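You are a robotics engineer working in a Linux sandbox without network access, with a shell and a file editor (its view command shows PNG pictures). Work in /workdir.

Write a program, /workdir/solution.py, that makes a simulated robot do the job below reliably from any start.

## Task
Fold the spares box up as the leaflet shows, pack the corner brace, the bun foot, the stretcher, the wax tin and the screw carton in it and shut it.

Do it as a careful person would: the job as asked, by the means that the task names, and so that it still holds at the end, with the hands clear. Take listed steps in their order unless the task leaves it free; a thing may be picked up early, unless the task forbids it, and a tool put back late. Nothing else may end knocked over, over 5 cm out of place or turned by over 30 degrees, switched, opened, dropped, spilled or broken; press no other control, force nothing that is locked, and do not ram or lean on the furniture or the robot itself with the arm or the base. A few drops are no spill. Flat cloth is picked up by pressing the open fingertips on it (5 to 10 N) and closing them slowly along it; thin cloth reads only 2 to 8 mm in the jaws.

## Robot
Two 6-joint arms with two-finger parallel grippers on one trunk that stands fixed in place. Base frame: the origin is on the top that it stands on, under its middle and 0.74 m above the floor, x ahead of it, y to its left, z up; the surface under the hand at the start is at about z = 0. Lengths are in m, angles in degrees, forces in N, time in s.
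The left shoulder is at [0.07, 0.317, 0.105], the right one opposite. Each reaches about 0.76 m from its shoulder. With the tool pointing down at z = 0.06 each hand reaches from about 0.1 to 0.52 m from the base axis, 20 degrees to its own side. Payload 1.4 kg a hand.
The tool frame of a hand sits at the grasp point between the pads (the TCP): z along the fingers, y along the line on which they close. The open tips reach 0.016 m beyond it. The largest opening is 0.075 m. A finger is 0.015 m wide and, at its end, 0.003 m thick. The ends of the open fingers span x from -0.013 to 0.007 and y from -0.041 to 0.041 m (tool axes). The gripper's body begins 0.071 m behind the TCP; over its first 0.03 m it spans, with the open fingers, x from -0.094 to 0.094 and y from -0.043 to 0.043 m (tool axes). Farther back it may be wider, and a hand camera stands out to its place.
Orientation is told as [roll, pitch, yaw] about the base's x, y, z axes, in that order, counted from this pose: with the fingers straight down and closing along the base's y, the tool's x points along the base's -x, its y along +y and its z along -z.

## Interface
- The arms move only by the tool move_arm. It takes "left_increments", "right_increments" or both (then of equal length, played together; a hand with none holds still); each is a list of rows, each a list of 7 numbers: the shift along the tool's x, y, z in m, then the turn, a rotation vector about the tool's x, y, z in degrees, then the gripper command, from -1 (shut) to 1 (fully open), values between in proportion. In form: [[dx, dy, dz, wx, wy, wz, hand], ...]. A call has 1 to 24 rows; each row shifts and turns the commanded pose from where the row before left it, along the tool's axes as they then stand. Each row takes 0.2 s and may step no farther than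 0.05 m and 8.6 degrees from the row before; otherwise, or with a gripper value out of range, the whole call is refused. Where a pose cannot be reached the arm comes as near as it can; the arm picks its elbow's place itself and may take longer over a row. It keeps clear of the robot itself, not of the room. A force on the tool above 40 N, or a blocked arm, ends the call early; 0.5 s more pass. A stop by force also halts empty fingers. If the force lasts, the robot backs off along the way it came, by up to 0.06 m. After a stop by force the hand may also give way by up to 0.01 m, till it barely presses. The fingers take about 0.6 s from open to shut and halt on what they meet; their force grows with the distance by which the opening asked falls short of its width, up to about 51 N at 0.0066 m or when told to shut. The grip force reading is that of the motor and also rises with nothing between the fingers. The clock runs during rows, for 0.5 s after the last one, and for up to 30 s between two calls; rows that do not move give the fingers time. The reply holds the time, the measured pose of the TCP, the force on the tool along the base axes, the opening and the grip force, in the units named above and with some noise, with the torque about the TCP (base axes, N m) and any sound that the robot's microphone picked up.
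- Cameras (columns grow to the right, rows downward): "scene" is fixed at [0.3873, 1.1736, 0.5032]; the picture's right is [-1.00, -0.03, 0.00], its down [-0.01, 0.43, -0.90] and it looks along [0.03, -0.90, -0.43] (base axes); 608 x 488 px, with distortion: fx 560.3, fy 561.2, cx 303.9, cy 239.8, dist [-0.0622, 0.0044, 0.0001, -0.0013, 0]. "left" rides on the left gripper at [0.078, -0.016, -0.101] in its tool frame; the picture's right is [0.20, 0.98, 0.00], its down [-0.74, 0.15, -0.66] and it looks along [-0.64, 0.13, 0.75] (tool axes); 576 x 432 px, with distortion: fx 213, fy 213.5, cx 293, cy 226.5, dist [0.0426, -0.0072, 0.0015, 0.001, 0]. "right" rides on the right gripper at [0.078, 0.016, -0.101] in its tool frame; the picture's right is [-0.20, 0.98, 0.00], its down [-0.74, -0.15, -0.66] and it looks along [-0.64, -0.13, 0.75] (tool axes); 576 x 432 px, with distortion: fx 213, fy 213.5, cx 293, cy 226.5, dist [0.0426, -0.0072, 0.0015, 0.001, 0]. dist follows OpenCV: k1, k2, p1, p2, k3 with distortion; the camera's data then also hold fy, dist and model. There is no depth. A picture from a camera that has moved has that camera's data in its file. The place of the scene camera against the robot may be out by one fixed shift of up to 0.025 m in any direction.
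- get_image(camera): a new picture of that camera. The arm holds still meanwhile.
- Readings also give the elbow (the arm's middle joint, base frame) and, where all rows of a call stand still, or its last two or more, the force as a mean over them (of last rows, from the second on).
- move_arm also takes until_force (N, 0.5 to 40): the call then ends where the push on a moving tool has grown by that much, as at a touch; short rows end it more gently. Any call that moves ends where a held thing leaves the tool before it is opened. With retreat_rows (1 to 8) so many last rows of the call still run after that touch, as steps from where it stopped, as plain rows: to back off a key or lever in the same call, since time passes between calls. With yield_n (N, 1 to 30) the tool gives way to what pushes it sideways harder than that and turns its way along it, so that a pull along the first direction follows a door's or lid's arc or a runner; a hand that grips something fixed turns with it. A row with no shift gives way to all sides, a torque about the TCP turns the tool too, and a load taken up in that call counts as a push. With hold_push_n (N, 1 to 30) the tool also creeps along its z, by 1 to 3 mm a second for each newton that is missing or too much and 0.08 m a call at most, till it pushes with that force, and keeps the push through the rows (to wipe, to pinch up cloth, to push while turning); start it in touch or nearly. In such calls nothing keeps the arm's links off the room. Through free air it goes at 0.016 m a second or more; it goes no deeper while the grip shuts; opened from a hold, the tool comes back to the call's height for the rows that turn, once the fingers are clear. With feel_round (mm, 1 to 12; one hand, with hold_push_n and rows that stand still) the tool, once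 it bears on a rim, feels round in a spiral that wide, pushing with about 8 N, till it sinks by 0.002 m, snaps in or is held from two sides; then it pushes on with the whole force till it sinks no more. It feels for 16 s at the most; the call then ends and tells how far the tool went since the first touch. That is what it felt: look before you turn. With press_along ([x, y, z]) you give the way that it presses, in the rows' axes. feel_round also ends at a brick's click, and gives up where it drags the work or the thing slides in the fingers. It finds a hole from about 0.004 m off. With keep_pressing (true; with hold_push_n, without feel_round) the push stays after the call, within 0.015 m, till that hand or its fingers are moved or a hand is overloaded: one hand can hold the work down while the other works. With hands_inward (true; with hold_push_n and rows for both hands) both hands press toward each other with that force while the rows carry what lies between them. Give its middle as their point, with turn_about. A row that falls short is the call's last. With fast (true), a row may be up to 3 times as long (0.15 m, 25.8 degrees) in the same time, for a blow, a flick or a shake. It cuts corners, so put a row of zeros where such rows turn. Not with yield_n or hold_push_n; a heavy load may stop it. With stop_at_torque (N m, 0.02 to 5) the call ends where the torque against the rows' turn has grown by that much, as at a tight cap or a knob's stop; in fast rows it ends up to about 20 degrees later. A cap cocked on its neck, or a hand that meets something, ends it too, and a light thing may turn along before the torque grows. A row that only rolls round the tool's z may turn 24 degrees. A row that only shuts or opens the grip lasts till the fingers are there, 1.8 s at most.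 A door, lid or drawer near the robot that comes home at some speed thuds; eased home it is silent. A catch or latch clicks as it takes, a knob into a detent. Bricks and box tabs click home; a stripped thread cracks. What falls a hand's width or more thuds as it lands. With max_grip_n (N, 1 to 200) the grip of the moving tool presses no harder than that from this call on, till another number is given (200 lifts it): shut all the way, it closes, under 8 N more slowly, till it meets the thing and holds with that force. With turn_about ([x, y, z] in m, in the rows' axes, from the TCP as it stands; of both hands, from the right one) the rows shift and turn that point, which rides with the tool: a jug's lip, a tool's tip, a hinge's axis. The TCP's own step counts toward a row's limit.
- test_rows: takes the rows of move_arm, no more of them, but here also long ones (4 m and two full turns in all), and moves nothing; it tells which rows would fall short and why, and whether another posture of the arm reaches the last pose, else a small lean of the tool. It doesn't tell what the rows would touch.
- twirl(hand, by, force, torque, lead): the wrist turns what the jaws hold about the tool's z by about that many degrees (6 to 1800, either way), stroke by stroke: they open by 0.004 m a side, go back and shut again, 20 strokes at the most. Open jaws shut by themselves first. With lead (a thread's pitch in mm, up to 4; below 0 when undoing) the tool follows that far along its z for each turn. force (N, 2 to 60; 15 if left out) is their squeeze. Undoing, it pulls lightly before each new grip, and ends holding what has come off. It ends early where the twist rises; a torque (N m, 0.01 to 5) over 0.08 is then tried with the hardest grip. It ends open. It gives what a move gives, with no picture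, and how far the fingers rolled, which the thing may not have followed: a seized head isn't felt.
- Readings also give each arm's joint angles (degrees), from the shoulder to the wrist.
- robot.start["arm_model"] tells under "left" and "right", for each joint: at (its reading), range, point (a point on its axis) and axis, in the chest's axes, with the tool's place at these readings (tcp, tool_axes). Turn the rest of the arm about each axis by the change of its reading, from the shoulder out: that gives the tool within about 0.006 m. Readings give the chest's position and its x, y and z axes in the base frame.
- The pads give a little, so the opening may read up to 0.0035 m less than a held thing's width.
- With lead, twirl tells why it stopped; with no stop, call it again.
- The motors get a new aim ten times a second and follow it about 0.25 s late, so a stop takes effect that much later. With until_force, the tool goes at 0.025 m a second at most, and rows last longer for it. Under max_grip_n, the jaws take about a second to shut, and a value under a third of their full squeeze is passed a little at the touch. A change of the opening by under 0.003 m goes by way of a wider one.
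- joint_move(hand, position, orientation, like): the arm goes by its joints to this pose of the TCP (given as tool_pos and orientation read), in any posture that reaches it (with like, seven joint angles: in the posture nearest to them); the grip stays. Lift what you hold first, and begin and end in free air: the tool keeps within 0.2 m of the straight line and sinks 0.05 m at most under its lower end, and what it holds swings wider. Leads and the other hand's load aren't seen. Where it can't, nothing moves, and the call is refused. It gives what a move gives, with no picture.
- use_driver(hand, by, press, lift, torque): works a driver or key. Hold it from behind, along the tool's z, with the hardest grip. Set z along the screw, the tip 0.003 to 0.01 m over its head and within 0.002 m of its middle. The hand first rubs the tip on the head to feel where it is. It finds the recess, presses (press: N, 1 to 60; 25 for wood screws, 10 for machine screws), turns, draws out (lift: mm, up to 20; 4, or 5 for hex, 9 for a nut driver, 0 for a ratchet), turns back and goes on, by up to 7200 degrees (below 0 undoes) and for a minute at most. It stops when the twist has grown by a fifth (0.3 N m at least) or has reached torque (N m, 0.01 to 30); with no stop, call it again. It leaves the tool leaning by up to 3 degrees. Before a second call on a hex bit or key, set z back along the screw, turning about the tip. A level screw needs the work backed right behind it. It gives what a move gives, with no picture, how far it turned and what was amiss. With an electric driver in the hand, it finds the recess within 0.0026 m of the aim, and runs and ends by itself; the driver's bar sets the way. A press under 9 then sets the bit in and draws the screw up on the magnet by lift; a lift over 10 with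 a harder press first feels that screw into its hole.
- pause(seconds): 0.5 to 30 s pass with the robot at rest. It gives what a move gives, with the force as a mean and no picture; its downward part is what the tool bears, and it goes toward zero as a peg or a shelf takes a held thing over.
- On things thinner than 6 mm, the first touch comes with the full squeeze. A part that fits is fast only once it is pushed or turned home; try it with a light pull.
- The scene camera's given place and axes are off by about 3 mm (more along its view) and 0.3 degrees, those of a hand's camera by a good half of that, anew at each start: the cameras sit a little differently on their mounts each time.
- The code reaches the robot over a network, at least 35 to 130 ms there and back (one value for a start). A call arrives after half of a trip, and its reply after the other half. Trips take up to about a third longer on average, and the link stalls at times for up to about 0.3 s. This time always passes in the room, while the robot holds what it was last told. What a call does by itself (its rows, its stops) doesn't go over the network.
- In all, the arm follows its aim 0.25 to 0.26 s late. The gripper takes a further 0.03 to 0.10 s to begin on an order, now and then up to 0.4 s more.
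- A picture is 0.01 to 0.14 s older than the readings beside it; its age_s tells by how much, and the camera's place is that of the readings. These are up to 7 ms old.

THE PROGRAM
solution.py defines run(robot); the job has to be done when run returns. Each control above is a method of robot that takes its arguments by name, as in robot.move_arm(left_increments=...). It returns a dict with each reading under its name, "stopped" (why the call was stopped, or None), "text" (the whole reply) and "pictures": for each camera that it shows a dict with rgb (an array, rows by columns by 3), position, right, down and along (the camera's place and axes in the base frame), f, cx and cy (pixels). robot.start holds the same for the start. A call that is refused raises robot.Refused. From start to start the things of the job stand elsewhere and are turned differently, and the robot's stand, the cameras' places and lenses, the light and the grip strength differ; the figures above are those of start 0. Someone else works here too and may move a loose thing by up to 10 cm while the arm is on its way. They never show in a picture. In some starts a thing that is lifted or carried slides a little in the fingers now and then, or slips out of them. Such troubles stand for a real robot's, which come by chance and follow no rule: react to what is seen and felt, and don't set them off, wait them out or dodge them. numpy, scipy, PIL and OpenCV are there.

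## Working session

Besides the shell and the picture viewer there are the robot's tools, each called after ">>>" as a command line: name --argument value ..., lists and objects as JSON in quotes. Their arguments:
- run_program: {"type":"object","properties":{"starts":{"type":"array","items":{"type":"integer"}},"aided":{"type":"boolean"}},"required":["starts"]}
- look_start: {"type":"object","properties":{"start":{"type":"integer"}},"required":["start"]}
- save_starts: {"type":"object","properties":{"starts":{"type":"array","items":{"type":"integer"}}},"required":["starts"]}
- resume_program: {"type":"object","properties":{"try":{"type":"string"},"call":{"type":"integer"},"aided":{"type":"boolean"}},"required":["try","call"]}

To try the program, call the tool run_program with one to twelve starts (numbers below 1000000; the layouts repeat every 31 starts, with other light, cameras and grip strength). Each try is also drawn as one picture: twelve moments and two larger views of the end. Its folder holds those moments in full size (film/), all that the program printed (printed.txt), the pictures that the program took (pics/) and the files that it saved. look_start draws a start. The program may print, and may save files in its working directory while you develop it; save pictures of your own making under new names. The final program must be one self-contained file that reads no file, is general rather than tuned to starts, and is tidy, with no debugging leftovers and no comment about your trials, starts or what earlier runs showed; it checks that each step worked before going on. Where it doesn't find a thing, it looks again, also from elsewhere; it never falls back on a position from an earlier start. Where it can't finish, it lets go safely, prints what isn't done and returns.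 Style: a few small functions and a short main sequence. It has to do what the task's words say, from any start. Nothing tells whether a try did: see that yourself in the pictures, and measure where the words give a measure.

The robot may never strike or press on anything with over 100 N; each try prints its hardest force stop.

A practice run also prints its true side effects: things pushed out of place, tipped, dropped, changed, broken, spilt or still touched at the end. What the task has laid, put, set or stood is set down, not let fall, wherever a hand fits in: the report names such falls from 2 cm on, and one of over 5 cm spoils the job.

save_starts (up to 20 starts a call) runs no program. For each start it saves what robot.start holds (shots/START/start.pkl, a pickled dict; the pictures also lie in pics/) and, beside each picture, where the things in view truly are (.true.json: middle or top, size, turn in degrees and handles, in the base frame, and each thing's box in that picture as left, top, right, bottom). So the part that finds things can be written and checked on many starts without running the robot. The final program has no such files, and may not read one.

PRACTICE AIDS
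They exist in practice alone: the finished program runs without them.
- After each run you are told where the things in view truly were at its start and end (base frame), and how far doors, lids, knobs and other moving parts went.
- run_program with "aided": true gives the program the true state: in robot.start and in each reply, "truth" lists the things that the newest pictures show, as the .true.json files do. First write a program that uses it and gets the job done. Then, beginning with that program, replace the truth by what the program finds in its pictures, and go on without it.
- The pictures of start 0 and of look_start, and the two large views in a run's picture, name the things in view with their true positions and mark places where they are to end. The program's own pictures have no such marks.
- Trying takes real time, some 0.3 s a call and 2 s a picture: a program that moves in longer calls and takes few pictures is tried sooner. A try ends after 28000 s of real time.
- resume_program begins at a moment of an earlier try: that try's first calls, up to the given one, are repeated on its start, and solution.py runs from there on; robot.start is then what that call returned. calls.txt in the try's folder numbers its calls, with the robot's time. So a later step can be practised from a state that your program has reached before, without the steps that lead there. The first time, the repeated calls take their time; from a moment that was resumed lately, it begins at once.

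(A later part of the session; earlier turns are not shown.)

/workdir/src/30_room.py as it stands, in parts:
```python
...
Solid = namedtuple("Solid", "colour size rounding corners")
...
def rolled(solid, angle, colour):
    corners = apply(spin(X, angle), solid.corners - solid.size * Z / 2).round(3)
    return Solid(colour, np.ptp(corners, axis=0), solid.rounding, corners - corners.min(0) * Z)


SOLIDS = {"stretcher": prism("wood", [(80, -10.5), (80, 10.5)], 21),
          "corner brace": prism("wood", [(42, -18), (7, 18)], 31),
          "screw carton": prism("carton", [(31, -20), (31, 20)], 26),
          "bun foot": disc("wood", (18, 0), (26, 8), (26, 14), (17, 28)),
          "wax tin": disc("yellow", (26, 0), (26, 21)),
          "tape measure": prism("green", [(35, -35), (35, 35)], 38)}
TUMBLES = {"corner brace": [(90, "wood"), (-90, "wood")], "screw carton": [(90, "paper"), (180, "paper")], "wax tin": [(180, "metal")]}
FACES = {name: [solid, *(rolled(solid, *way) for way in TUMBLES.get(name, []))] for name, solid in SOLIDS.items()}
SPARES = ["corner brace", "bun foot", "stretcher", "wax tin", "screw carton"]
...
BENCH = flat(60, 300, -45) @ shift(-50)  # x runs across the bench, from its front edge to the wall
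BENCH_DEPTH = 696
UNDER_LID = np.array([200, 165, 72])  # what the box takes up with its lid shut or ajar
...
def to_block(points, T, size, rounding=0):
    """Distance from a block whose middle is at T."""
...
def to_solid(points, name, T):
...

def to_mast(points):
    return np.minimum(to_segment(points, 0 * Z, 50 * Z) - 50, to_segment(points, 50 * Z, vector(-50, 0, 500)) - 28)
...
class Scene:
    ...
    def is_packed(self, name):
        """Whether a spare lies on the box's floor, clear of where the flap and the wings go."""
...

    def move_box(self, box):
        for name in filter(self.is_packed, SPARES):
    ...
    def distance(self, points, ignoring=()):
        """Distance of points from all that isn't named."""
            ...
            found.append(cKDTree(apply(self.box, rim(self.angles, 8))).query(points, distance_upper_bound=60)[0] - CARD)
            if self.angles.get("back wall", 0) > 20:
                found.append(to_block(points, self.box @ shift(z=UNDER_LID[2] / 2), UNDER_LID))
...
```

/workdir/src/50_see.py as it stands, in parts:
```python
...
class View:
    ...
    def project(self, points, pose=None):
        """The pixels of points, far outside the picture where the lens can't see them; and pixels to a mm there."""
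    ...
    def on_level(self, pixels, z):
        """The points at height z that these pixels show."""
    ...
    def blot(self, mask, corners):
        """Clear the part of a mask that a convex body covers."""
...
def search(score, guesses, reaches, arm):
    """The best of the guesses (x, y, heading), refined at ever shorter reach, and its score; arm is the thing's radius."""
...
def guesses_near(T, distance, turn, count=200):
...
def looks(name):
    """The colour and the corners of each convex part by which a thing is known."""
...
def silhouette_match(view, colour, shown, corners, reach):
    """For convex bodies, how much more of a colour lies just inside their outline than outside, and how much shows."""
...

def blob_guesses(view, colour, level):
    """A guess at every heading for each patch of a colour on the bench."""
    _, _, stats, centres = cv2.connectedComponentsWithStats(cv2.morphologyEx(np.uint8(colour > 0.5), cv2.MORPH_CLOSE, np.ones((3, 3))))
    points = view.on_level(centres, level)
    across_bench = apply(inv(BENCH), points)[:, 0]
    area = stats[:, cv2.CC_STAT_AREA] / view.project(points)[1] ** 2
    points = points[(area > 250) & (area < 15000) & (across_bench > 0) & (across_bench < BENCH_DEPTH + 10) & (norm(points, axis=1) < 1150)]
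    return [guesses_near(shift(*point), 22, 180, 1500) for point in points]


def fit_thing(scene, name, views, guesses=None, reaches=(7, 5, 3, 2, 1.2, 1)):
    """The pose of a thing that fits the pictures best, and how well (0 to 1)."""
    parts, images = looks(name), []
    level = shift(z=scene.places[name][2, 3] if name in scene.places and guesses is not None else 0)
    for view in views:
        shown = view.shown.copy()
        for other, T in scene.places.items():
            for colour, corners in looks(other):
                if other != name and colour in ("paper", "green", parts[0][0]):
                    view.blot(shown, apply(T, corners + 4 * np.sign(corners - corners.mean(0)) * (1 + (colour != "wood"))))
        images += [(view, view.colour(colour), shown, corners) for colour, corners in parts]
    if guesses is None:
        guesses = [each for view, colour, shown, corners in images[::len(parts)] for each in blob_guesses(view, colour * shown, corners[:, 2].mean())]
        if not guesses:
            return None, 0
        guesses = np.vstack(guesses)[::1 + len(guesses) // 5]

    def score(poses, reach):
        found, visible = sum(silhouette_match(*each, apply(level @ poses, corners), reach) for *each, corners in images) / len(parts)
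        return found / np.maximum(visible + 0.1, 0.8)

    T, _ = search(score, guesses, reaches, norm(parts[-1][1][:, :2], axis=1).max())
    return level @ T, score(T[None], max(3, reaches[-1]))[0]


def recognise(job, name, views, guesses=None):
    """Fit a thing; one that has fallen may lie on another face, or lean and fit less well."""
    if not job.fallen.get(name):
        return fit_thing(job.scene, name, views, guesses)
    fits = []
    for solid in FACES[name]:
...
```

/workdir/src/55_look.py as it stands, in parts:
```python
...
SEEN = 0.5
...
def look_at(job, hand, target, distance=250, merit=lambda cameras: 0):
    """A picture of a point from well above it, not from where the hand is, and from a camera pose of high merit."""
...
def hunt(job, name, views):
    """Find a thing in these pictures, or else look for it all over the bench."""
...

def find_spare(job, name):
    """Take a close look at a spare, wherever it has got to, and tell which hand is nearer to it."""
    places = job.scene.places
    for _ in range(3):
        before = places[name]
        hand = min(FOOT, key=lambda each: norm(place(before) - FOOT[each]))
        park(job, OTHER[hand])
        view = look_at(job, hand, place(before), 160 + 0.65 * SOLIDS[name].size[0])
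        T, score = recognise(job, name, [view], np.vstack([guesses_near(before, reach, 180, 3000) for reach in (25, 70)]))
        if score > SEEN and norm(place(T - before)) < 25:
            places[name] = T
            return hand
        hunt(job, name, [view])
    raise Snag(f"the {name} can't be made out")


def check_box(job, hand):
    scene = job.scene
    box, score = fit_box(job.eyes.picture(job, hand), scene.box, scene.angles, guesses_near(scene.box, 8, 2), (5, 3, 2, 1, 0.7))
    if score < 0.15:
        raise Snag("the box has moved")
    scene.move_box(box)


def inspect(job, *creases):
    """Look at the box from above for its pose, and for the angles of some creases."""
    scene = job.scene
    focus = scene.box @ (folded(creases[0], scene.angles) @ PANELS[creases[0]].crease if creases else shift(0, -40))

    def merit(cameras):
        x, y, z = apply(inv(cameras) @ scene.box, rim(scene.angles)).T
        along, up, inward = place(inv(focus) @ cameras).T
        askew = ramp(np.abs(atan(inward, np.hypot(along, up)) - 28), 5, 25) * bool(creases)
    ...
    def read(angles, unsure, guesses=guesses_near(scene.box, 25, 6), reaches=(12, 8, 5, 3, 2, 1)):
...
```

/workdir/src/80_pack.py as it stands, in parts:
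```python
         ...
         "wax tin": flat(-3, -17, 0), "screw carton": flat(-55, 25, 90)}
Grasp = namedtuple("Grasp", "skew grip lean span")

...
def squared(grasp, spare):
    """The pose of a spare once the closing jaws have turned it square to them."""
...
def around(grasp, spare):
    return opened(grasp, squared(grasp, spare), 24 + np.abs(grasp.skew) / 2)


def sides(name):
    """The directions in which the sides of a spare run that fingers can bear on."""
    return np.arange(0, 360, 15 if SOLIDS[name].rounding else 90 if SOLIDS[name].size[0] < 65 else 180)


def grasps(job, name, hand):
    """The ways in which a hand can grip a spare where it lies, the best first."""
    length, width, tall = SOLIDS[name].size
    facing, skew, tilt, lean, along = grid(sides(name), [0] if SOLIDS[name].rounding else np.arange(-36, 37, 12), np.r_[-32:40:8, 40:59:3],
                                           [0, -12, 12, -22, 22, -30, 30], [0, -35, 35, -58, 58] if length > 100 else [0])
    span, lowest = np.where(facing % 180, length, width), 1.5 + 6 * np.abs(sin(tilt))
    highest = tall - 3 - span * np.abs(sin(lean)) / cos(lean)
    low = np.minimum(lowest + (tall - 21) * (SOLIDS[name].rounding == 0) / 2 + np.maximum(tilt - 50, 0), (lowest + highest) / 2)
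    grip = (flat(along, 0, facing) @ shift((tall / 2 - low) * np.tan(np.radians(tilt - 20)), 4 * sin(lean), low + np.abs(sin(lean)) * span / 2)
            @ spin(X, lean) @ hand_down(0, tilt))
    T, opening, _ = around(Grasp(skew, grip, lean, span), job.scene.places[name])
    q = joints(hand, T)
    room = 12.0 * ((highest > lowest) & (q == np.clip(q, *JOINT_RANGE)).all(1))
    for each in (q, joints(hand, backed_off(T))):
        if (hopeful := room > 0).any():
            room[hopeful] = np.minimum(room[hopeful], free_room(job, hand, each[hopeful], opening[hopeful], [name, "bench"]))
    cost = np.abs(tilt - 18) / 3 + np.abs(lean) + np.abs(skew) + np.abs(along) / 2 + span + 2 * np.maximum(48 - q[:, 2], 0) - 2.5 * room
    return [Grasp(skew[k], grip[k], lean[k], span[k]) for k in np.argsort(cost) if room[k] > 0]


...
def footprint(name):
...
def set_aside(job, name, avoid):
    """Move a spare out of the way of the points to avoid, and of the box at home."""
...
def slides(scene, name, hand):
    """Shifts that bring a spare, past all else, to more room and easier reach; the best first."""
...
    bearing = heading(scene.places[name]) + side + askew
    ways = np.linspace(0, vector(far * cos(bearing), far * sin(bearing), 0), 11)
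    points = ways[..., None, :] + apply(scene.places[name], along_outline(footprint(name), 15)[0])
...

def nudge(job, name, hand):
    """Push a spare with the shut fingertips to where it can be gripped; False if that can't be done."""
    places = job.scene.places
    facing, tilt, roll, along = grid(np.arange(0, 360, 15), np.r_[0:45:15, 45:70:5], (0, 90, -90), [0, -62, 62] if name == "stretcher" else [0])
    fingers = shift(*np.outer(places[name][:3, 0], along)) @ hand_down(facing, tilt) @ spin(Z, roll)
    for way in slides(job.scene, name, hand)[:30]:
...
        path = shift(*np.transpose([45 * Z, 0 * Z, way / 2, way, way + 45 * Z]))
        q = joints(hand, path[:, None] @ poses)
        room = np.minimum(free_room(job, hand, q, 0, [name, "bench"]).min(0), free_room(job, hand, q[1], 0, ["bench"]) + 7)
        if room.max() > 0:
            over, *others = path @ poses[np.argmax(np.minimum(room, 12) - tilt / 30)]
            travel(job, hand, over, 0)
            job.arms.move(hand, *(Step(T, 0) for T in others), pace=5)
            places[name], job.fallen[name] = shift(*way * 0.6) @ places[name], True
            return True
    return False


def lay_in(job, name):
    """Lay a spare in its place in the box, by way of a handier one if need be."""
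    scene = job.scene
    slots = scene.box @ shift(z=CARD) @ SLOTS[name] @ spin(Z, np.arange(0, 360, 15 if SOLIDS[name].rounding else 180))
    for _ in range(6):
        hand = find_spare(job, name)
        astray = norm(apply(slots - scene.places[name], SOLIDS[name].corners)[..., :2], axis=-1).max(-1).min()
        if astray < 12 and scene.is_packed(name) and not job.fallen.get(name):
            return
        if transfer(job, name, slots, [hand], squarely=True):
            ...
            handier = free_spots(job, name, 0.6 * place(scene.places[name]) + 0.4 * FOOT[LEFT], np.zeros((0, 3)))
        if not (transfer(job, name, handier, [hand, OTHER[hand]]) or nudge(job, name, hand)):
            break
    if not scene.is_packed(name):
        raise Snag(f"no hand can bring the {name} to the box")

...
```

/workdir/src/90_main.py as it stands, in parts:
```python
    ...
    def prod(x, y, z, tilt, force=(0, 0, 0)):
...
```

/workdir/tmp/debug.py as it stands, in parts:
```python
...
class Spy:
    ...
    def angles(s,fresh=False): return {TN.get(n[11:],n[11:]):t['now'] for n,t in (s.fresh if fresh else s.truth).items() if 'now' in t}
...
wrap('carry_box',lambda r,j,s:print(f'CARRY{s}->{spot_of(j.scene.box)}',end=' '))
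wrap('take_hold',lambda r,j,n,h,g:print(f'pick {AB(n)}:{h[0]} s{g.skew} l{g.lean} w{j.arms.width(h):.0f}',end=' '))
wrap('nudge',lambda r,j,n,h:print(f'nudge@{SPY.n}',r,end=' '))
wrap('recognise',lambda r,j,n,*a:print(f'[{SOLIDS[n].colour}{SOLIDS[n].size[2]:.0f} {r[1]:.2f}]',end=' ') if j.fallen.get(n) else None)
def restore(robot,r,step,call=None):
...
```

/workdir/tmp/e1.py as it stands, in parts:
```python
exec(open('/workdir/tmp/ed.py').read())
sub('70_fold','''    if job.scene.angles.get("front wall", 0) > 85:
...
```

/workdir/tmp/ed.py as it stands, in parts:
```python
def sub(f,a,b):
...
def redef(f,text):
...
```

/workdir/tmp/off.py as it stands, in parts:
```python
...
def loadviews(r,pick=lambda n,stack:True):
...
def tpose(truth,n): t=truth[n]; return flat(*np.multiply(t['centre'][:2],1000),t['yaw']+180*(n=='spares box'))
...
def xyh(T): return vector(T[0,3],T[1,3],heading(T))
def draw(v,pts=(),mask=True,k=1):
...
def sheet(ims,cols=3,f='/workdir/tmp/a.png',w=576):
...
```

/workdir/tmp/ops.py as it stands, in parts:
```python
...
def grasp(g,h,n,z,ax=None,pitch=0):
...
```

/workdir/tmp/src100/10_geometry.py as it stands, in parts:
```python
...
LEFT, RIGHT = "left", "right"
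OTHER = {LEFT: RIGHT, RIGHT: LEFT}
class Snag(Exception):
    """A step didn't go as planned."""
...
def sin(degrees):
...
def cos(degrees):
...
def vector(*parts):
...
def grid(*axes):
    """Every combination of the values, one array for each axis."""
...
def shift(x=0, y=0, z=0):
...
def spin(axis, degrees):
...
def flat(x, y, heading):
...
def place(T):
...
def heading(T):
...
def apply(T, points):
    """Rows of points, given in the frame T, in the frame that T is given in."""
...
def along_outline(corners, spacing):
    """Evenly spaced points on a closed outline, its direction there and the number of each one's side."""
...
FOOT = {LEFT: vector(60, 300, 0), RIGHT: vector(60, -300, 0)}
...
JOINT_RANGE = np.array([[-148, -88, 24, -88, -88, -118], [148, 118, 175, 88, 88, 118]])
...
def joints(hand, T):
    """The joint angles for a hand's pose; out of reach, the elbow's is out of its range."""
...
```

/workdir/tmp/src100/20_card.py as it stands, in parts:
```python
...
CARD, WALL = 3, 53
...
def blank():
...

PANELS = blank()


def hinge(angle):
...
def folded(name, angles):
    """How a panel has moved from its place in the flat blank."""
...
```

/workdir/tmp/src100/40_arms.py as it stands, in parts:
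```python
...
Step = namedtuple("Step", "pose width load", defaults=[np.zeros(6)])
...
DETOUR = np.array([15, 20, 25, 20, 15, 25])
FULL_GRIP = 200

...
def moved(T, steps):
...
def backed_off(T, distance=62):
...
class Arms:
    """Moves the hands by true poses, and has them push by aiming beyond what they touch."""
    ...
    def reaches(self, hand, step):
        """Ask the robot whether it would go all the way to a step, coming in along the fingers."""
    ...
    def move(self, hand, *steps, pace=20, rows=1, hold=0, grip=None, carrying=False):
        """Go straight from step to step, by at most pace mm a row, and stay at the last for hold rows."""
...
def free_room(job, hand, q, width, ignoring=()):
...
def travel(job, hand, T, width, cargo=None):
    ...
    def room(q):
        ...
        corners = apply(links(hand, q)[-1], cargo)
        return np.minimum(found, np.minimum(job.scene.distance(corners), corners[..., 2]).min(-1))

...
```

```bash
cd /workdir; cp -r src tmp/src102; python3 tmp/slips.py 98 101 2>&1 | cut -c1-200; sed -n 30,75p src/50_see.py; cat > tmp/t2.py <<'E'
exec(open('/workdir/tmp/off.py').read())
ims=[]
for r,ns in(('102.4',[413]),('102.22',[420]),('102.26',[418]),('102.3',[326,371]),('102.5',[292,322]),('102.7',[484,504])):
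    for n in ns:
        v=loadviews(r,lambda k,s:n<=k<=n+2)[0]; ims.append(draw(v,mask=False)[0:300,88:488])
sheet(ims,3,w=400)
E
python3 tmp/t2.py
```

```text
098_start15 272 corner brace set_down dt 10.9 moved [-211.  -62.    7.] tilt 0 [0.0, 0.031]
098_start25 120 screw carton travel dt 4.9 moved [ 22. -31.  71.] tilt 0 [0.0, 0.026]
098_start25 314 corner brace travel dt 5.0 moved [ 58. -98.  45.] tilt 0 [0.0, 0.031]
101_start28 382 screw carton travel dt 6.5 moved [94. 58. 76.] tilt 0 [0.003, 0.029]
101_start55 421 screw carton travel dt 3.4 moved [-8.  9. 38.] tilt 0 [0.003, 0.029]
    def project(self, points, pose=None):
        """The pixels of points, far outside the picture where the lens can't see them; and pixels to a mm there."""
        pose = self.pose if pose is None else pose
        seen = (points - place(pose)) @ pose[:3, :3]
        depth = np.maximum(seen[..., 2], norm(seen[..., :2], axis=-1) / 4 + 0.1)
        x, y = seen[..., 0] / depth, seen[..., 1] / depth
        k1, k2, p1, p2, k3 = self.dist
        r2 = np.minimum(x * x + y * y, 3.2)
        scale = 1 + r2 * (k1 + r2 * (k2 + r2 * k3))
        u, v = x * scale + 2 * p1 * x * y + p2 * (r2 + 2 * x * x), y * scale + p1 * (r2 + 2 * y * y) + 2 * p2 * x * y
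        return vector(u, v) * self.lens.diagonal()[:2] + self.lens[:2, 2], self.lens[0, 0] / depth

    def on_level(self, pixels, z):
        """The points at height z that these pixels show."""
        x, y = cv2.undistortPoints(np.reshape(pixels, (-1, 1, 2)).astype(float), self.lens, self.dist)[:, 0].T
        rays = vector(x, y, 1) @ self.pose[:3, :3].T
        return place(self.pose) + rays * (z - self.pose[2, 3]) / np.minimum(rays[:, 2:], -1e-3)

    def blot(self, mask, corners):
        """Clear the part of a mask that a convex body covers."""
        points = np.linspace(corners[:, None], corners, 9).reshape(-1, 3)
        points = points[(points - place(self.pose)) @ self.pose[:3, 2] > -30]
        if len(points):
            cv2.fillConvexPoly(mask, cv2.convexHull(self.project(points)[0].round().astype(np.int32)), 0)

    def colour(self, name):
        return COLOURS[name](*self.tones).astype(np.float32)


def sample(image, pixels):
    rows = pixels.reshape(-1, pixels.shape[-2], 2).astype(np.float32)
    return cv2.remap(image, rows, None, cv2.INTER_LINEAR).reshape(pixels.shape[:-1])


class Eyes:
    """Takes pictures, and knows how the cameras sit and how they show the grey of the bench."""

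    def __init__(self, robot):
        self.robot, self.grey, self.given = robot, {}, {}
        for hand in FOOT:
            tool = shift(*np.multiply(robot.start[hand + "_tool_pos"], 1000))
            tool[:3, :3] = Rotation.from_matrix(np.transpose(robot.start["arm_model"][hand]["tool_axes"])).as_matrix()
            self.given[hand] = TCP @ inv(tool) @ View(robot.start["pictures"][hand], hand).pose
        self.mount = dict(self.given)

    def picture(self, job, camera):Traceback (most recent call last):
  File "/workdir/tmp/t2.py", line 5, in <module>
    v=loadviews(r,lambda k,s:n<=k<=n+2)[0]; ims.append(draw(v,mask=False)[0:300,88:488])
      ~~~~~~~~~~~~~~~~~~~~~~~~~~~~~~~~~^^^
IndexError: list index out of range
```

View /workdir/tmp/a.png

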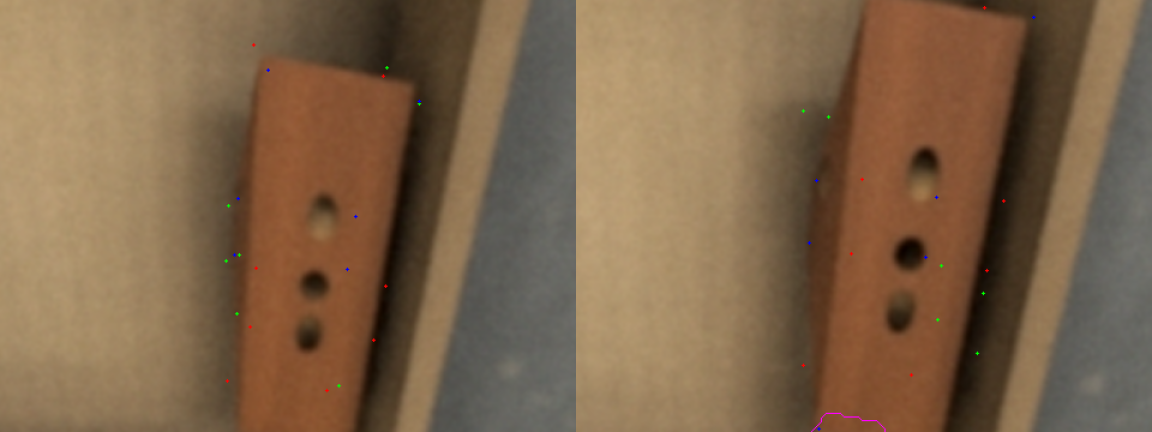

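```bash
cd /workdir; sed -i 's/n<=k<=n+2)\[0\]/n<=k<=n+14 and "find_spare" in s)[0]/' tmp/t2.py; python3 tmp/t2.py
```

```text
(no output)
```

View /workdir/tmp/a.png

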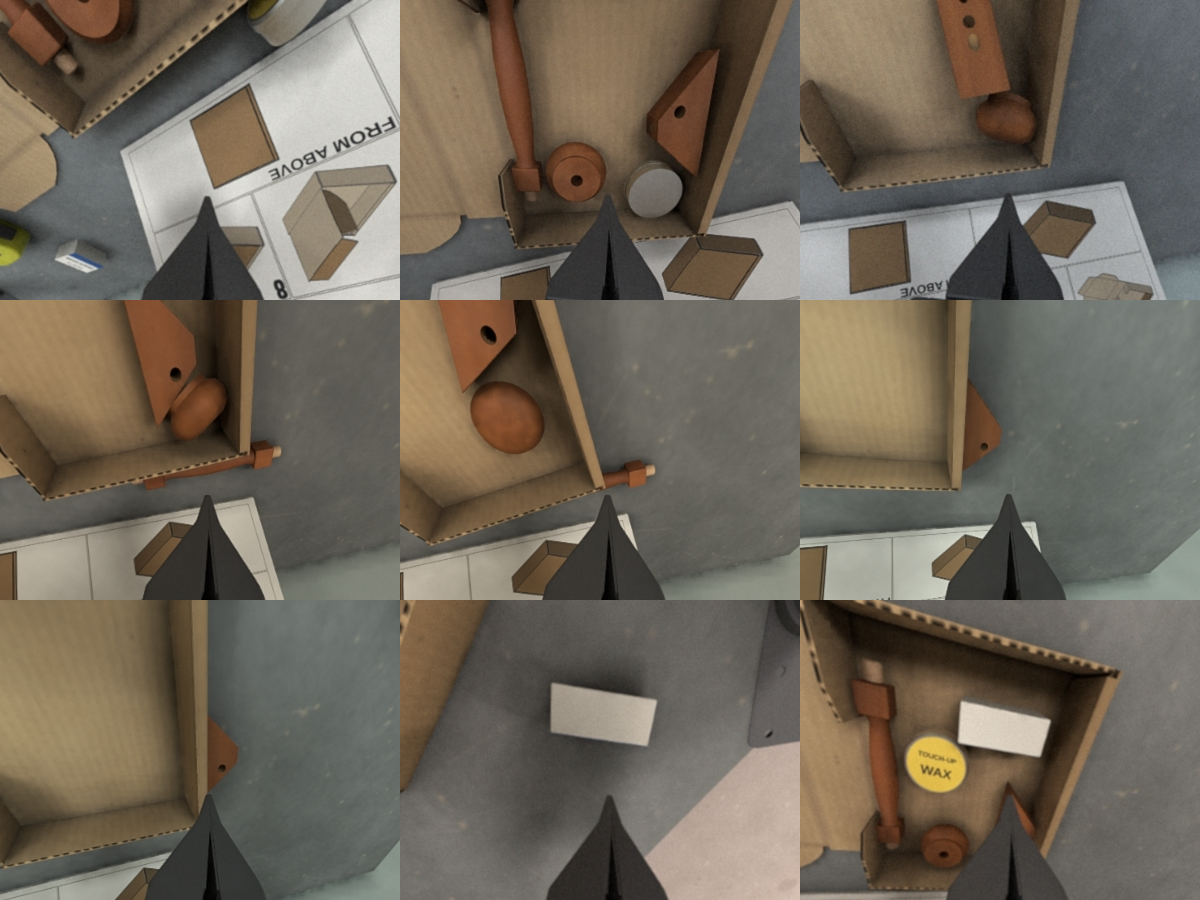

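```bash
cd /workdir; cat > tmp/e.py <<'E'
exec(open('/workdir/tmp/ed.py').read())
sub('room','return Solid(colour, np.ptp(corners, axis=0), solid.rounding, corners - corners.min(0) * Z)','return Solid(colour, np.ptp(corners, axis=0), solid.rounding * (angle == 180), corners - corners.min(0) * Z)')
sub('room','''TUMBLES = {"corner brace": [(90, "wood"), (-90, "wood")], "screw carton": [(90, "paper"), (180, "paper")], "wax tin": [(180, "metal")]}''',
'''# How far a spare that has fallen may have rolled over, and the colour that it then shows.
TUMBLES = {"corner brace": [(90, "wood"), (-90, "wood")], "bun foot": [(50, "wood"), (118, "wood"), (180, "wood")],
           "screw carton": [(90, "paper"), (180, "paper")], "wax tin": [(180, "metal")]}''')
redef('see','''def blob_guesses(view, colour, level):
    """A guess at every heading for each patch of a colour on the bench."""
    _, _, stats, centres = cv2.connectedComponentsWithStats(cv2.morphologyEx(np.uint8(colour > 0.5), cv2.MORPH_CLOSE, np.ones((3, 3))))
    points = view.on_level(centres, level)
    across_bench = apply(inv(BENCH), points)[:, 0]
    area = stats[:, cv2.CC_STAT_AREA] / view.project(points)[1] ** 2
    points = points[(area > 250) & (area < 15000) & (across_bench > 0) & (across_bench < BENCH_DEPTH + 10) & (norm(points, axis=1) < 1150)]
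    return [guesses_near(shift(*point), 22, 180, 1500) for point in points]


def open_to_view(scene, name, view, where):
    """The part of a picture without things of a like colour, and without walls in front of a pose, if one is given."""
    def grown(corners, margin):
        return corners + margin * np.sign(corners - corners.mean(0))

    shown = view.shown.copy()
    for other, T in scene.places.items():
        for colour, corners in looks(other):
            if other != name and colour in ("paper", "green", looks(name)[0][0]):
                view.blot(shown, apply(T, grown(corners, 4 if colour == "wood" else 8)))
    for wall in scene.angles if where is not None else []:
        T = scene.box @ folded(wall, scene.angles)
        if wall != "wall top" and apply(inv(T), [place(view.pose), place(where) + 20 * Z])[:, 2].prod() < 0:
            view.blot(shown, apply(T, grown(PANELS[wall].corners, 4)))
    return shown


def fit_thing(scene, name, views, guesses=None, reaches=(7, 5, 3, 2, 1.2, 1)):
    """The pose of a thing that fits the pictures best, and how well (0 to 1)."""
    parts, images, before = looks(name), [], None if guesses is None else scene.places.get(name)
    level = shift(z=0 if before is None else before[2, 3])
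    for view in views:
        shown = open_to_view(scene, name, view, before)
        images += [(view, view.colour(colour), shown, corners) for colour, corners in parts]
    if guesses is None:
        guesses = [each for view, colour, shown, corners in images[::len(parts)] for each in blob_guesses(view, colour * shown, corners[:, 2].mean())]
        if not guesses:
            return None, 0
        guesses = np.vstack(guesses)[::1 + len(guesses) // 5]

    def score(poses, reach):
        found, visible = sum(silhouette_match(*each, apply(level @ poses, corners), reach) for *each, corners in images) / len(parts)
        return found / np.maximum(visible + 0.1, 0.8)

    T, _ = search(score, guesses, reaches, norm(parts[-1][1][:, :2], axis=1).max())
    return level @ T, score(T[None], max(3, reaches[-1]))[0]


def recognise(job, name, views, guesses=None):
    """Fit a thing; one that has fallen may lie on another face, or lean and fit less well."""
    if name not in job.fallen:
        return fit_thing(job.scene, name, views, guesses)
    fits = []
    for solid in FACES[name]:
        SOLIDS[name] = solid
        fits.append(fit_thing(job.scene, name, views, guesses))
    best = np.argmax([score - 0.12 * bool(k) for k, (_, score) in enumerate(fits)])
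    SOLIDS[name] = FACES[name][best]
    return fits[best][0], fits[best][1] + 0.1''')
redef('look','''def find_spare(job, name):
    """Take a close look at a spare, wherever it has got to, and tell which hand is nearer to it."""
    scene = job.scene

    def over_walls(cameras):
        corners = apply(before, footprint(name))
        crossing = corners + (place(cameras)[:, None] - corners) * WALL / place(cameras)[:, None, 2:]
        return np.mean(scene.within_walls(crossing) == scene.within_walls(place(before)), axis=1) * 0.3

    for _ in range(3):
        before = scene.places[name]
        hand = min(FOOT, key=lambda each: norm(place(before) - FOOT[each]))
        park(job, OTHER[hand])
        view = look_at(job, hand, place(before), 160 + 0.65 * SOLIDS[name].size[0], over_walls)
        if job.fallen.get(name):
            refit_neighbours(scene, name, view)
        T, score = recognise(job, name, [view], np.vstack([guesses_near(before, reach, 180, 3000) for reach in (25, 70)]))
        if score > SEEN and norm(place(T - before)) < 25:
            scene.places[name] = T
            return hand
        hunt(job, name, [view])
    raise Snag(f"the {name} can't be made out")


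def refit_neighbours(scene, name, view):
    """See where a falling spare has knocked the others to."""
    others, own = scene.neighbours(name, 50), scene.places.pop(name)
    for other in others:
        T, score = fit_thing(scene, other, [view], guesses_near(scene.places[other], 25, 40, 2000))
        if score > SEEN + 0.1:
            scene.places[other] = T
    scene.places[name] = own''')
sub('room','''    def move_box(self''','''    def within_walls(self, points):
        return to_block(points, self.box, UNDER_LID * (1, 1, 2)) < 0

    def neighbours(self, name, gap):
        """The spares that lie that close to one."""
        outline = apply(self.places[name], along_outline(footprint(name), 10)[0])
        return [other for other in SPARES if other != name and to_solid(outline, other, self.places[other]).min() < gap]

    def move_box(self''')
sub('pack','"skew grip lean span")','"skew grip lean span play")')
sub('pack','squared(grasp, spare), 24 + np.abs(grasp.skew) / 2)','squared(grasp, spare), grasp.play + np.abs(grasp.skew) / 2)')
redef('pack','''def grasps(job, name, hand):
    """The ways in which a hand can grip a spare where it lies, the best first."""
    (length, width, tall), is_round = SOLIDS[name].size, SOLIDS[name].rounding > 0
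    facing, skew, tilt, lean, along, tight = grid(sides(name), [0] if is_round else np.arange(-36, 37, 12), np.r_[-32:40:8, 40:59:3],
                                                  [0, -12, 12, -22, 22, -30, 30], [0, -35, 35, -58, 58] if length > 100 else [0], (0, 1))
    span, lowest = np.where(facing % 180, length, width), 1.5 + 6 * np.abs(sin(tilt))
    highest = tall - 3 - span * np.abs(sin(lean)) / cos(lean)
    low = np.minimum(lowest + (0 if is_round else tall - 21) / 2 + np.maximum(tilt - 50, 0), (lowest + highest) / 2)
    ahead = (tall / 2 - low) * np.tan(np.radians(tilt - 20)) - 6 * tight * is_round
    grip = flat(along, 0, facing) @ shift(ahead, 4 * sin(lean), low + np.abs(sin(lean)) * span / 2) @ spin(X, lean) @ hand_down(0, tilt)
    every = Grasp(skew, grip, lean, span, 24 - 14 * tight)
    T, opening, _ = around(every, job.scene.places[name])
    q = joints(hand, T)
    room = 12.0 * ((highest > lowest) & (q == np.clip(q, *JOINT_RANGE)).all(1) & (tight * skew == 0))
    for each, jaws in ((q, opening), (joints(hand, backed_off(T)), opening), (q, span)):
        if (hopeful := room > 0).any():
            room[hopeful] = np.minimum(room[hopeful], free_room(job, hand, each[hopeful], jaws[hopeful], [name, "bench"]))
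    cost = np.abs([(tilt - 18) / 3, lean, skew, along / 2]).sum(0) + span + 45 * tight + 2 * np.maximum(48 - q[:, 2], 0) - 2.5 * room
    return [Grasp(*(field[k] for field in every)) for k in np.argsort(cost) if room[k] > 0]''')
redef('pack','''def nudge(job, name, hand):
    """Push a spare with the shut fingertips to where it can be gripped; False if that can't be done."""
    places = job.scene.places
    facing, tilt, roll, along = grid(np.arange(0, 360, 15), np.r_[0:45:15, 45:70:5], (0, 90, -90), [0, -62, 62] if name == "stretcher" else [0])
    fingers = shift(*np.outer(places[name][:3, 0], along)) @ hand_down(facing, tilt) @ spin(Z, roll)
    for way in slides(job.scene, name, hand)[:30]:
        line = place(places[name]) + 15 * Z - np.outer(np.arange(100), way / norm(way))
        poses = shift(*line[np.argmax(to_solid(line, name, places[name]) > 11)]) @ fingers
        path = shift(*np.transpose([45 * Z, 0 * Z, way / 2, way, way + 45 * Z]))
        q = joints(hand, path[:, None] @ poses)
        room = np.minimum(free_room(job, hand, q, 0, [name, "bench"]).min(0), free_room(job, hand, q[1], 0, ["bench"]) + 7)
        if room.max() > 0:
            over, *others = path @ poses[np.argmax(np.minimum(room, 12) - tilt / 30)]
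            travel(job, hand, over, 0)
            job.arms.move(hand, *(Step(T, 0) for T in others), pace=5)
            places[name], job.fallen[name] = shift(*way * 0.6) @ places[name], True
            return True
    return False


def make_room(job, name):
    """Take a neighbour away from a spare; False if there is none that can be moved."""
    for other in job.scene.neighbours(name, 25):
        with suppress(Snag):
            set_aside(job, other, np.zeros((0, 3)))
            job.fallen[name] = True
            return True
        let_go(job)
    return False''')
sub('pack','or nudge(job, name, hand)):','or nudge(job, name, hand) or make_room(job, name)):')
sub('pack','''    if not scene.is_packed(name):
        raise Snag(f"no hand''','''    if not scene.within_walls(place(scene.places[name])):
        raise Snag(f"no hand''')
sub('pack','''    far, side, askew = grid((30, 60, 100), sides(name) + 90, [0] if SOLIDS[name].rounding else [0, -15, 15])
    bearing = heading(scene.places[name]) + side + askew
''','''    turns = np.array([75, 90, 105, -75, -90, -105]) if name == "stretcher" else np.arange(0, 360, 15)
    far, bearing = grid((30, 60, 100), heading(scene.places[name]) + turns)
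''')
sub('pack','grid(sides(name), [0] if is_round else np.arange(-36, 37, 12), np.r_','grid(np.arange(0, 360, between_sides), skews, np.r_')
sub('pack','''SOLIDS[name].rounding > 0
''','''SOLIDS[name].rounding > 0
    between_sides, skews = (15, [0]) if is_round else (90 if length < 65 else 180, np.arange(-36, 37, 12))
''')
sub('pack','''def sides(name):
    """The directions in which the sides of a spare run that fingers can bear on."""
    return np.arange(0, 360, 15 if SOLIDS[name].rounding else 90 if SOLIDS[name].size[0] < 65 else 180)


''','')
sub('arms','return np.minimum(found, np.minimum(job.scene.distance(corners), corners[..., 2]).min(-1))','return np.minimum(found, np.min([job.scene.distance(corners), corners[..., 2], (CARRY_BELOW - corners[..., 2]) / 6 + 28], axis=(0, -1)))')
sub('arms','FULL_GRIP = 200','FULL_GRIP, CARRY_BELOW = 200, 130')
sub('debug',"if j.fallen.get(n) else None)","if j.fallen.get(n) and r[1]>.35 else None)\nwrap('make_room',lambda r,j,n:print('ROOM',r,end=' '))")
sub('debug',"l{g.lean} w","l{g.lean}{\"T\"*int(g.play<20)} w")
E
python3 tmp/e.py; cat > tmp/t2.py <<'E'
exec(open('/workdir/tmp/off.py').read())
import time
np.set_printoptions(precision=0)
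class Stop(Exception): pass
def travel(job,hand,T,w,**k): f=sys._getframe(1); raise Stop(f.f_code.co_name,f.f_locals.get('name'),f.f_locals.get('way'),[float(x) for x in f.f_locals.get('grasp',[0,0])[2:]])
def park(*a): pass
def let_go(*a): pass
Arms.reaches=lambda *a:True
fs=find_spare
for r,name,ns in(('102.22','wax tin',[420,428]),('102.26','bun foot',[418,446,474]),('102.3','bun foot',[326,347,371]),('102.5','corner brace',[292,306,322,336,352]),('102.7','corner brace',[504,520])):
    for n in ns:
        for k in FACES: SOLIDS[k]=FACES[k][0]
        v=loadviews(r,lambda k,s:n<=k<=n+14 and "find_spare" in s)[0]; j=v.job; j.fallen[name]=True
        if r=='102.26': SOLIDS['corner brace']=FACES['corner brace'][2]
        t=time.time(); T0=j.W@tpose(j.truth,name); j.scene.places[name]=before=shift(8,-8)@T0; refit_neighbours(j.scene,name,v)
        T,s=recognise(j,name,[v],np.vstack([guesses_near(before, reach, 180, 3000) for reach in (25, 70)])); j.scene.places[name]=T
        print(r,v.n,name,j.truth[name]['tilt'],SOLIDS[name].size,round(s,2),xyh(inv(T0)@T),'at',xyh(inv(j.scene.box)@T),j.scene.is_packed(name),round(time.time()-t),end=' ')
        find_spare=lambda j,n:LEFT
        try: lay_in(j,name); print('left')
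        except (Stop,Snag) as e: print(e,round(time.time()-t))
E
python3 tmp/t2.py
```

```text
102.22 420 wax tin 180 [52. 52. 21.] 0.9 [  -2.    1. -146.] at [77. 45. 56.] False 0 ('take_hold', 'wax tin', None, [12.0, 52.0, 10.0]) 1
102.22 430 wax tin 180 [52. 52. 21.] 0.88 [ -1.   1. -85.] at [ 78.  45. 118.] False 0 ('take_hold', 'corner brace', None, [0.0, 36.0, 24.0]) 1
102.26 418 bun foot 121 [52. 52. 28.] 0.3 [-10.   7.  52.] at [ 81.  59. -44.] False 0 ('take_hold', 'bun foot', None, [22.0, 52.0, 24.0]) 1
102.26 446 bun foot 121 [52. 52. 28.] 0.33 [-14.  13. 149.] at [87. 63. 54.] False 0 ('take_hold', 'bun foot', None, [22.0, 52.0, 24.0]) 1
102.26 474 bun foot 121 [52. 52. 28.] 0.32 [-11.   9.  37.] at [ 83.  60. -58.] False 0 ('take_hold', 'bun foot', None, [22.0, 52.0, 24.0]) 1
102.3 326 bun foot 114 [52. 41. 49.] 0.68 [ -4.  -2. 146.] at [ 75.  51. -65.] False 1 ('take_hold', 'bun foot', None, [0.0, 52.0, 24.0]) 1
102.3 347 bun foot 114 [52. 41. 49.] 0.76 [ -2.  -2. 159.] at [ 74.  53. -52.] False 1 ('take_hold', 'bun foot', None, [0.0, 52.0, 24.0]) 1
102.3 371 bun foot 180 [52. 41. 49.] 0.5 [   7.  -61. -113.] at [-18.  47. 135.] False 0 ('take_hold', 'bun foot', None, [12.0, 41.153999999999996, 24.0]) 1
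102.5 292 corner brace 0 [84. 36. 31.] 0.69 [-0.  2.  1.] at [ 55. 107.  -1.] False 0 ('take_hold', 'corner brace', None, [12.0, 36.0, 24.0]) 1
102.5 306 corner brace 0 [84. 36. 31.] 0.52 [-1.  2. -0.] at [ 49. 107.  -1.] False 0 ('take_hold', 'corner brace', None, [0.0, 36.0, 24.0]) 1
102.5 322 corner brace 0 [84. 36. 31.] 0.52 [-1.  2.  0.] at [ 48. 105.   0.] False 0 ('nudge', 'corner brace', array([30.,  1.,  0.]), []) 6
102.5 336 corner brace 0 [84. 36. 31.] 0.57 [-1.  1.  0.] at [ 14. 107.   3.] False 0 ('take_hold', 'corner brace', None, [-12.0, 36.0, 24.0]) 1
102.5 352 corner brace 0 [84. 36. 31.] 0.65 [-2.  1.  0.] at [ 13. 107.   3.] False 0 ('take_hold', 'corner brace', None, [-12.0, 36.0, 24.0]) 1
102.7 507 corner brace 0 [84. 36. 31.] 0.27 [-25.  -0. 174.] at [ 12.  59. 170.] False 0 ('take_hold', 'corner brace', None, [12.0, 36.0, 24.0]) 0
102.7 523 corner brace 0 [84. 36. 31.] 0.4 [1. 4. 4.] at [38. 62.  4.] False 0 ('take_hold', 'corner brace', None, [0.0, 36.0, 24.0]) 1
```

```bash
cd /workdir; cat > tmp/e.py <<'E'
exec(open('/workdir/tmp/ed.py').read())
sub('room','''            if self.angles.get("back wall", 0) > 20:''','''            found += [to_wall(points, name, self.box @ folded(name, self.angles)) for name in WALLS if self.angles.get(name, 0) > 85]
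            if self.angles.get("back wall", 0) > 20:''')
sub('room','''def to_mast(''','''def to_wall(points, name, T):
    _, crease, corners = PANELS[name]
    return to_block(points, T @ crease @ shift(0, 25, CARD / 2), vector(norm(corners[0] - corners[-1]), 50, CARD))


def to_mast(''')
sub('card','PANELS = blank()\n','PANELS = blank()\nWALLS = ["left side", "right side", "front wall", "inner wall"]\n')
E
python3 tmp/e.py; grep -n "WALLS\|angles.update\|angles\[" src/70_fold.py | cut -c1-170; python3 tmp/t2.py | grep -v "102.26\|102.3"; cat > tmp/t3.py <<'E'
exec(open('/workdir/tmp/off.py').read())
ims=[]
for r,name,ns in(('102.26','bun foot',[418,446]),('102.3','bun foot',[371])):
    for n in ns:
        for k in FACES: SOLIDS[k]=FACES[k][0]
        v=loadviews(r,lambda k,s:n<=k<=n+14 and "find_spare" in s)[0]; j=v.job; j.fallen[name]=True
        if r=='102.26': SOLIDS['corner brace']=FACES['corner brace'][2]
        T0=j.W@tpose(j.truth,name); j.scene.places[name]=T0; b=j.scene.places['corner brace']; refit_neighbours(j.scene,name,v)
        print(xyh(b),xyh(j.scene.places['corner brace']),xyh(j.W@tpose(j.truth,'corner brace')),j.truth['corner brace']['tilt'],j.fallen)
        v.shown=open_to_view(j.scene,name,v,T0); ims.append(draw(v)[0:300,88:488]); ims.append(cv2.cvtColor(np.uint8(v.colour('wood')*255),cv2.COLOR_GRAY2BGR)[0:300,88:488])
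sheet(ims[::2]+ims[1::2],3,w=400)
E
python3 tmp/t3.py
```

```text
26:    job.scene.angles[name], job.unsure = angle, []
28:    if job.scene.angles[name] < least:
29:        raise Snag(f"the {name} stands at only {job.scene.angles[name]:.0f} degrees")
180:    y, z = on_wall(now, angles["inner wall"], 18)[0], on_wall(now, 90 - now, 28)[1]
208:    job.scene.angles["wall top"] = 5
221:    job.scene.angles.update({name: 90 for name in ("wall top", "inner wall", "left side", "right side", *EARS[:2])})
102.22 420 wax tin 180 [52. 52. 21.] 0.9 [  -2.    1. -146.] at [77. 45. 56.] False 0 ('take_hold', 'bun foot', None, [-22.0, 52.0, 24.0]) 7
102.22 430 wax tin 180 [52. 52. 21.] 0.88 [ -1.   1. -85.] at [ 78.  45. 118.] False 0 ('take_hold', 'corner brace', None, [22.0, 36.0, 10.0]) 1
102.5 292 corner brace 0 [84. 36. 31.] 0.69 [-0.  2.  1.] at [ 55. 107.  -1.] False 0 ('nudge', 'corner brace', array([-46.,  89.,   0.]), []) 3
102.5 306 corner brace 0 [84. 36. 31.] 0.52 [-1.  2. -0.] at [ 49. 107.  -1.] False 0 ('nudge', 'corner brace', array([-70.,  71.,   0.]), []) 3
102.5 322 corner brace 0 [84. 36. 31.] 0.52 [-1.  2.  0.] at [ 48. 105.   0.] False 0 no hand can bring the corner brace to the box 8
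102.5 336 corner brace 0 [84. 36. 31.] 0.57 [-1.  1.  0.] at [ 14. 107.   3.] False 0 ('nudge', 'corner brace', array([-53.,  85.,   0.]), []) 1
102.5 352 corner brace 0 [84. 36. 31.] 0.65 [-2.  1.  0.] at [ 13. 107.   3.] False 0 ('nudge', 'corner brace', array([-53.,  85.,   0.]), []) 1
102.7 507 corner brace 0 [84. 36. 31.] 0.27 [-25.  -0. 174.] at [ 12.  59. 170.] False 0 ('take_hold', 'screw carton', None, [12.0, 40.0, 24.0]) 1
102.7 523 corner brace 0 [84. 36. 31.] 0.4 [1. 4. 4.] at [38. 62.  4.] False 0 left
[422.73 289.7  148.12] [422.73 289.7  148.12] [403.73 290.92 142.16] 90 {'corner brace': False, 'bun foot': True}
[422.75 289.46 148.14] [422.75 289.46 148.14] [403.73 290.92 142.16] 90 {'corner brace': False, 'bun foot': True}
[414.84 220.64 -31.27] [414.84 220.64 -31.27] [372.57 259.83 -54.31] 0 {'corner brace': False, 'bun foot': True}
```

View /workdir/tmp/a.png

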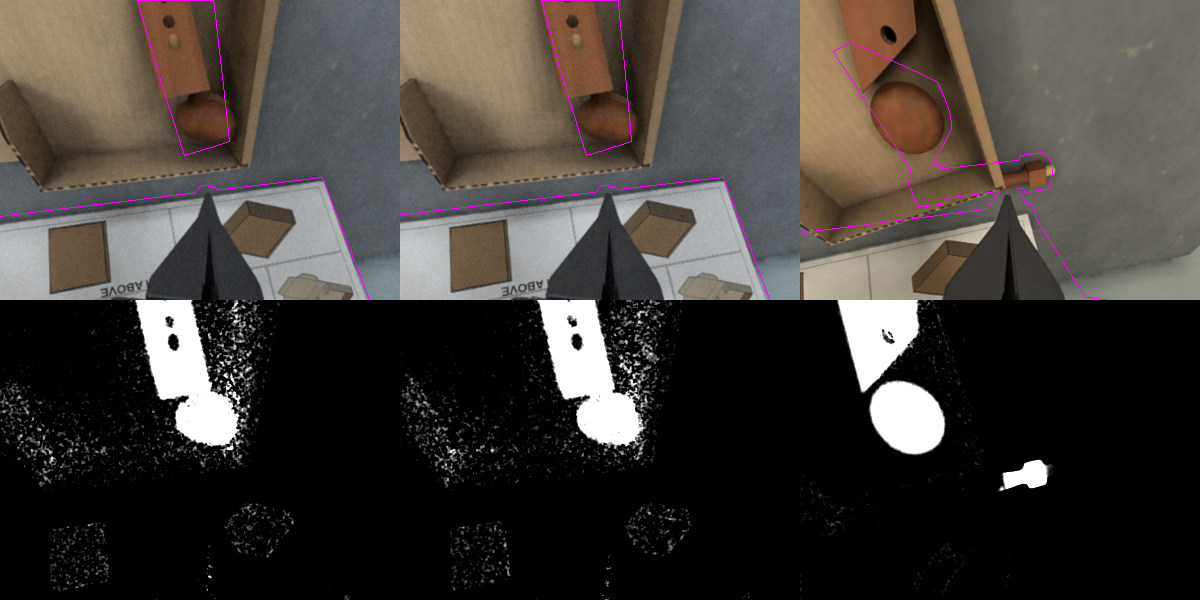

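```bash
cd /workdir; cat > tmp/e.py <<'E'
exec(open('/workdir/tmp/ed.py').read())
sub('look','look_at(job, hand, place(before), 160 + 0.65 * SOLIDS[name].size[0], over_walls)','look_at(job, hand, place(before), 270 if job.fallen.get(name) else 160 + 0.65 * SOLIDS[name].size[0], over_walls)')
sub('look','guesses_near(scene.places[other], 25, 40, 2000))\n        if score > SEEN + 0.1:','guesses_near(scene.places[other], 50, 40, 3000))\n        if score > SEEN:')
E
python3 tmp/e.py; python3 tmp/t2.py | grep "102.26\|102.3"; OMP_NUM_THREADS=1 python3 tmp/cov.py | head -11;  OMP_NUM_THREADS=1 python3 tmp/cov4.py
```

```text
102.26 418 bun foot 121 [52. 52. 28.] 0.42 [ -14.   -0. -125.] at [ 74.  64. 139.] False 0 ('take_hold', 'corner brace', None, [12.0, 31.0, 24.0]) 1
102.26 446 bun foot 121 [52. 44. 46.] 0.53 [ -5.  -1. 131.] at [73. 55. 35.] False 1 ('take_hold', 'corner brace', None, [12.0, 31.0, 24.0]) 1
102.26 474 bun foot 121 [52. 41. 49.] 0.58 [ -6.  -1. -32.] at [  72.   57. -128.] False 0 ('take_hold', 'bun foot', None, [12.0, 41.153999999999996, 10.0]) 1
102.3 326 bun foot 114 [52. 41. 49.] 0.7 [ -3.  -3. 146.] at [ 75.  52. -65.] False 1 ('take_hold', 'corner brace', None, [12.0, 36.0, 24.0]) 1
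102.3 347 bun foot 114 [52. 41. 49.] 0.76 [ -2.  -2. 159.] at [ 74.  53. -52.] False 1 ('take_hold', 'corner brace', None, [12.0, 36.0, 24.0]) 1
102.3 371 bun foot 180 [52. 41. 49.] 0.5 [   7.  -61. -113.] at [-18.  47. 135.] False 1 ('take_hold', 'bun foot', None, [12.0, 41.153999999999996, 24.0]) 1
31 1331
corner brace 0 31 nosquare 0 none 0
corner brace 1 248 nosquare 14 none 5
bun foot 0 31 nosquare 0 none 0
bun foot 1 248 nosquare 2 none 2
stretcher 0 31 nosquare 4 none 0
stretcher 1 216 nosquare 51 none 12
wax tin 0 31 nosquare 0 none 0
wax tin 1 248 nosquare 0 none 0
screw carton 0 31 nosquare 0 none 0
screw carton 1 216 nosquare 1 none 0
corner brace {('take_hold', False): 4, ('take_hold', True): 20} [] 6
bun foot {('take_hold', True): 24} [] 7
stretcher {('take_hold', True): 24} [] 23
wax tin {('take_hold', True): 24} [] 5
screw carton {('take_hold', True): 22, ('take_hold', False): 2} [] 6
```

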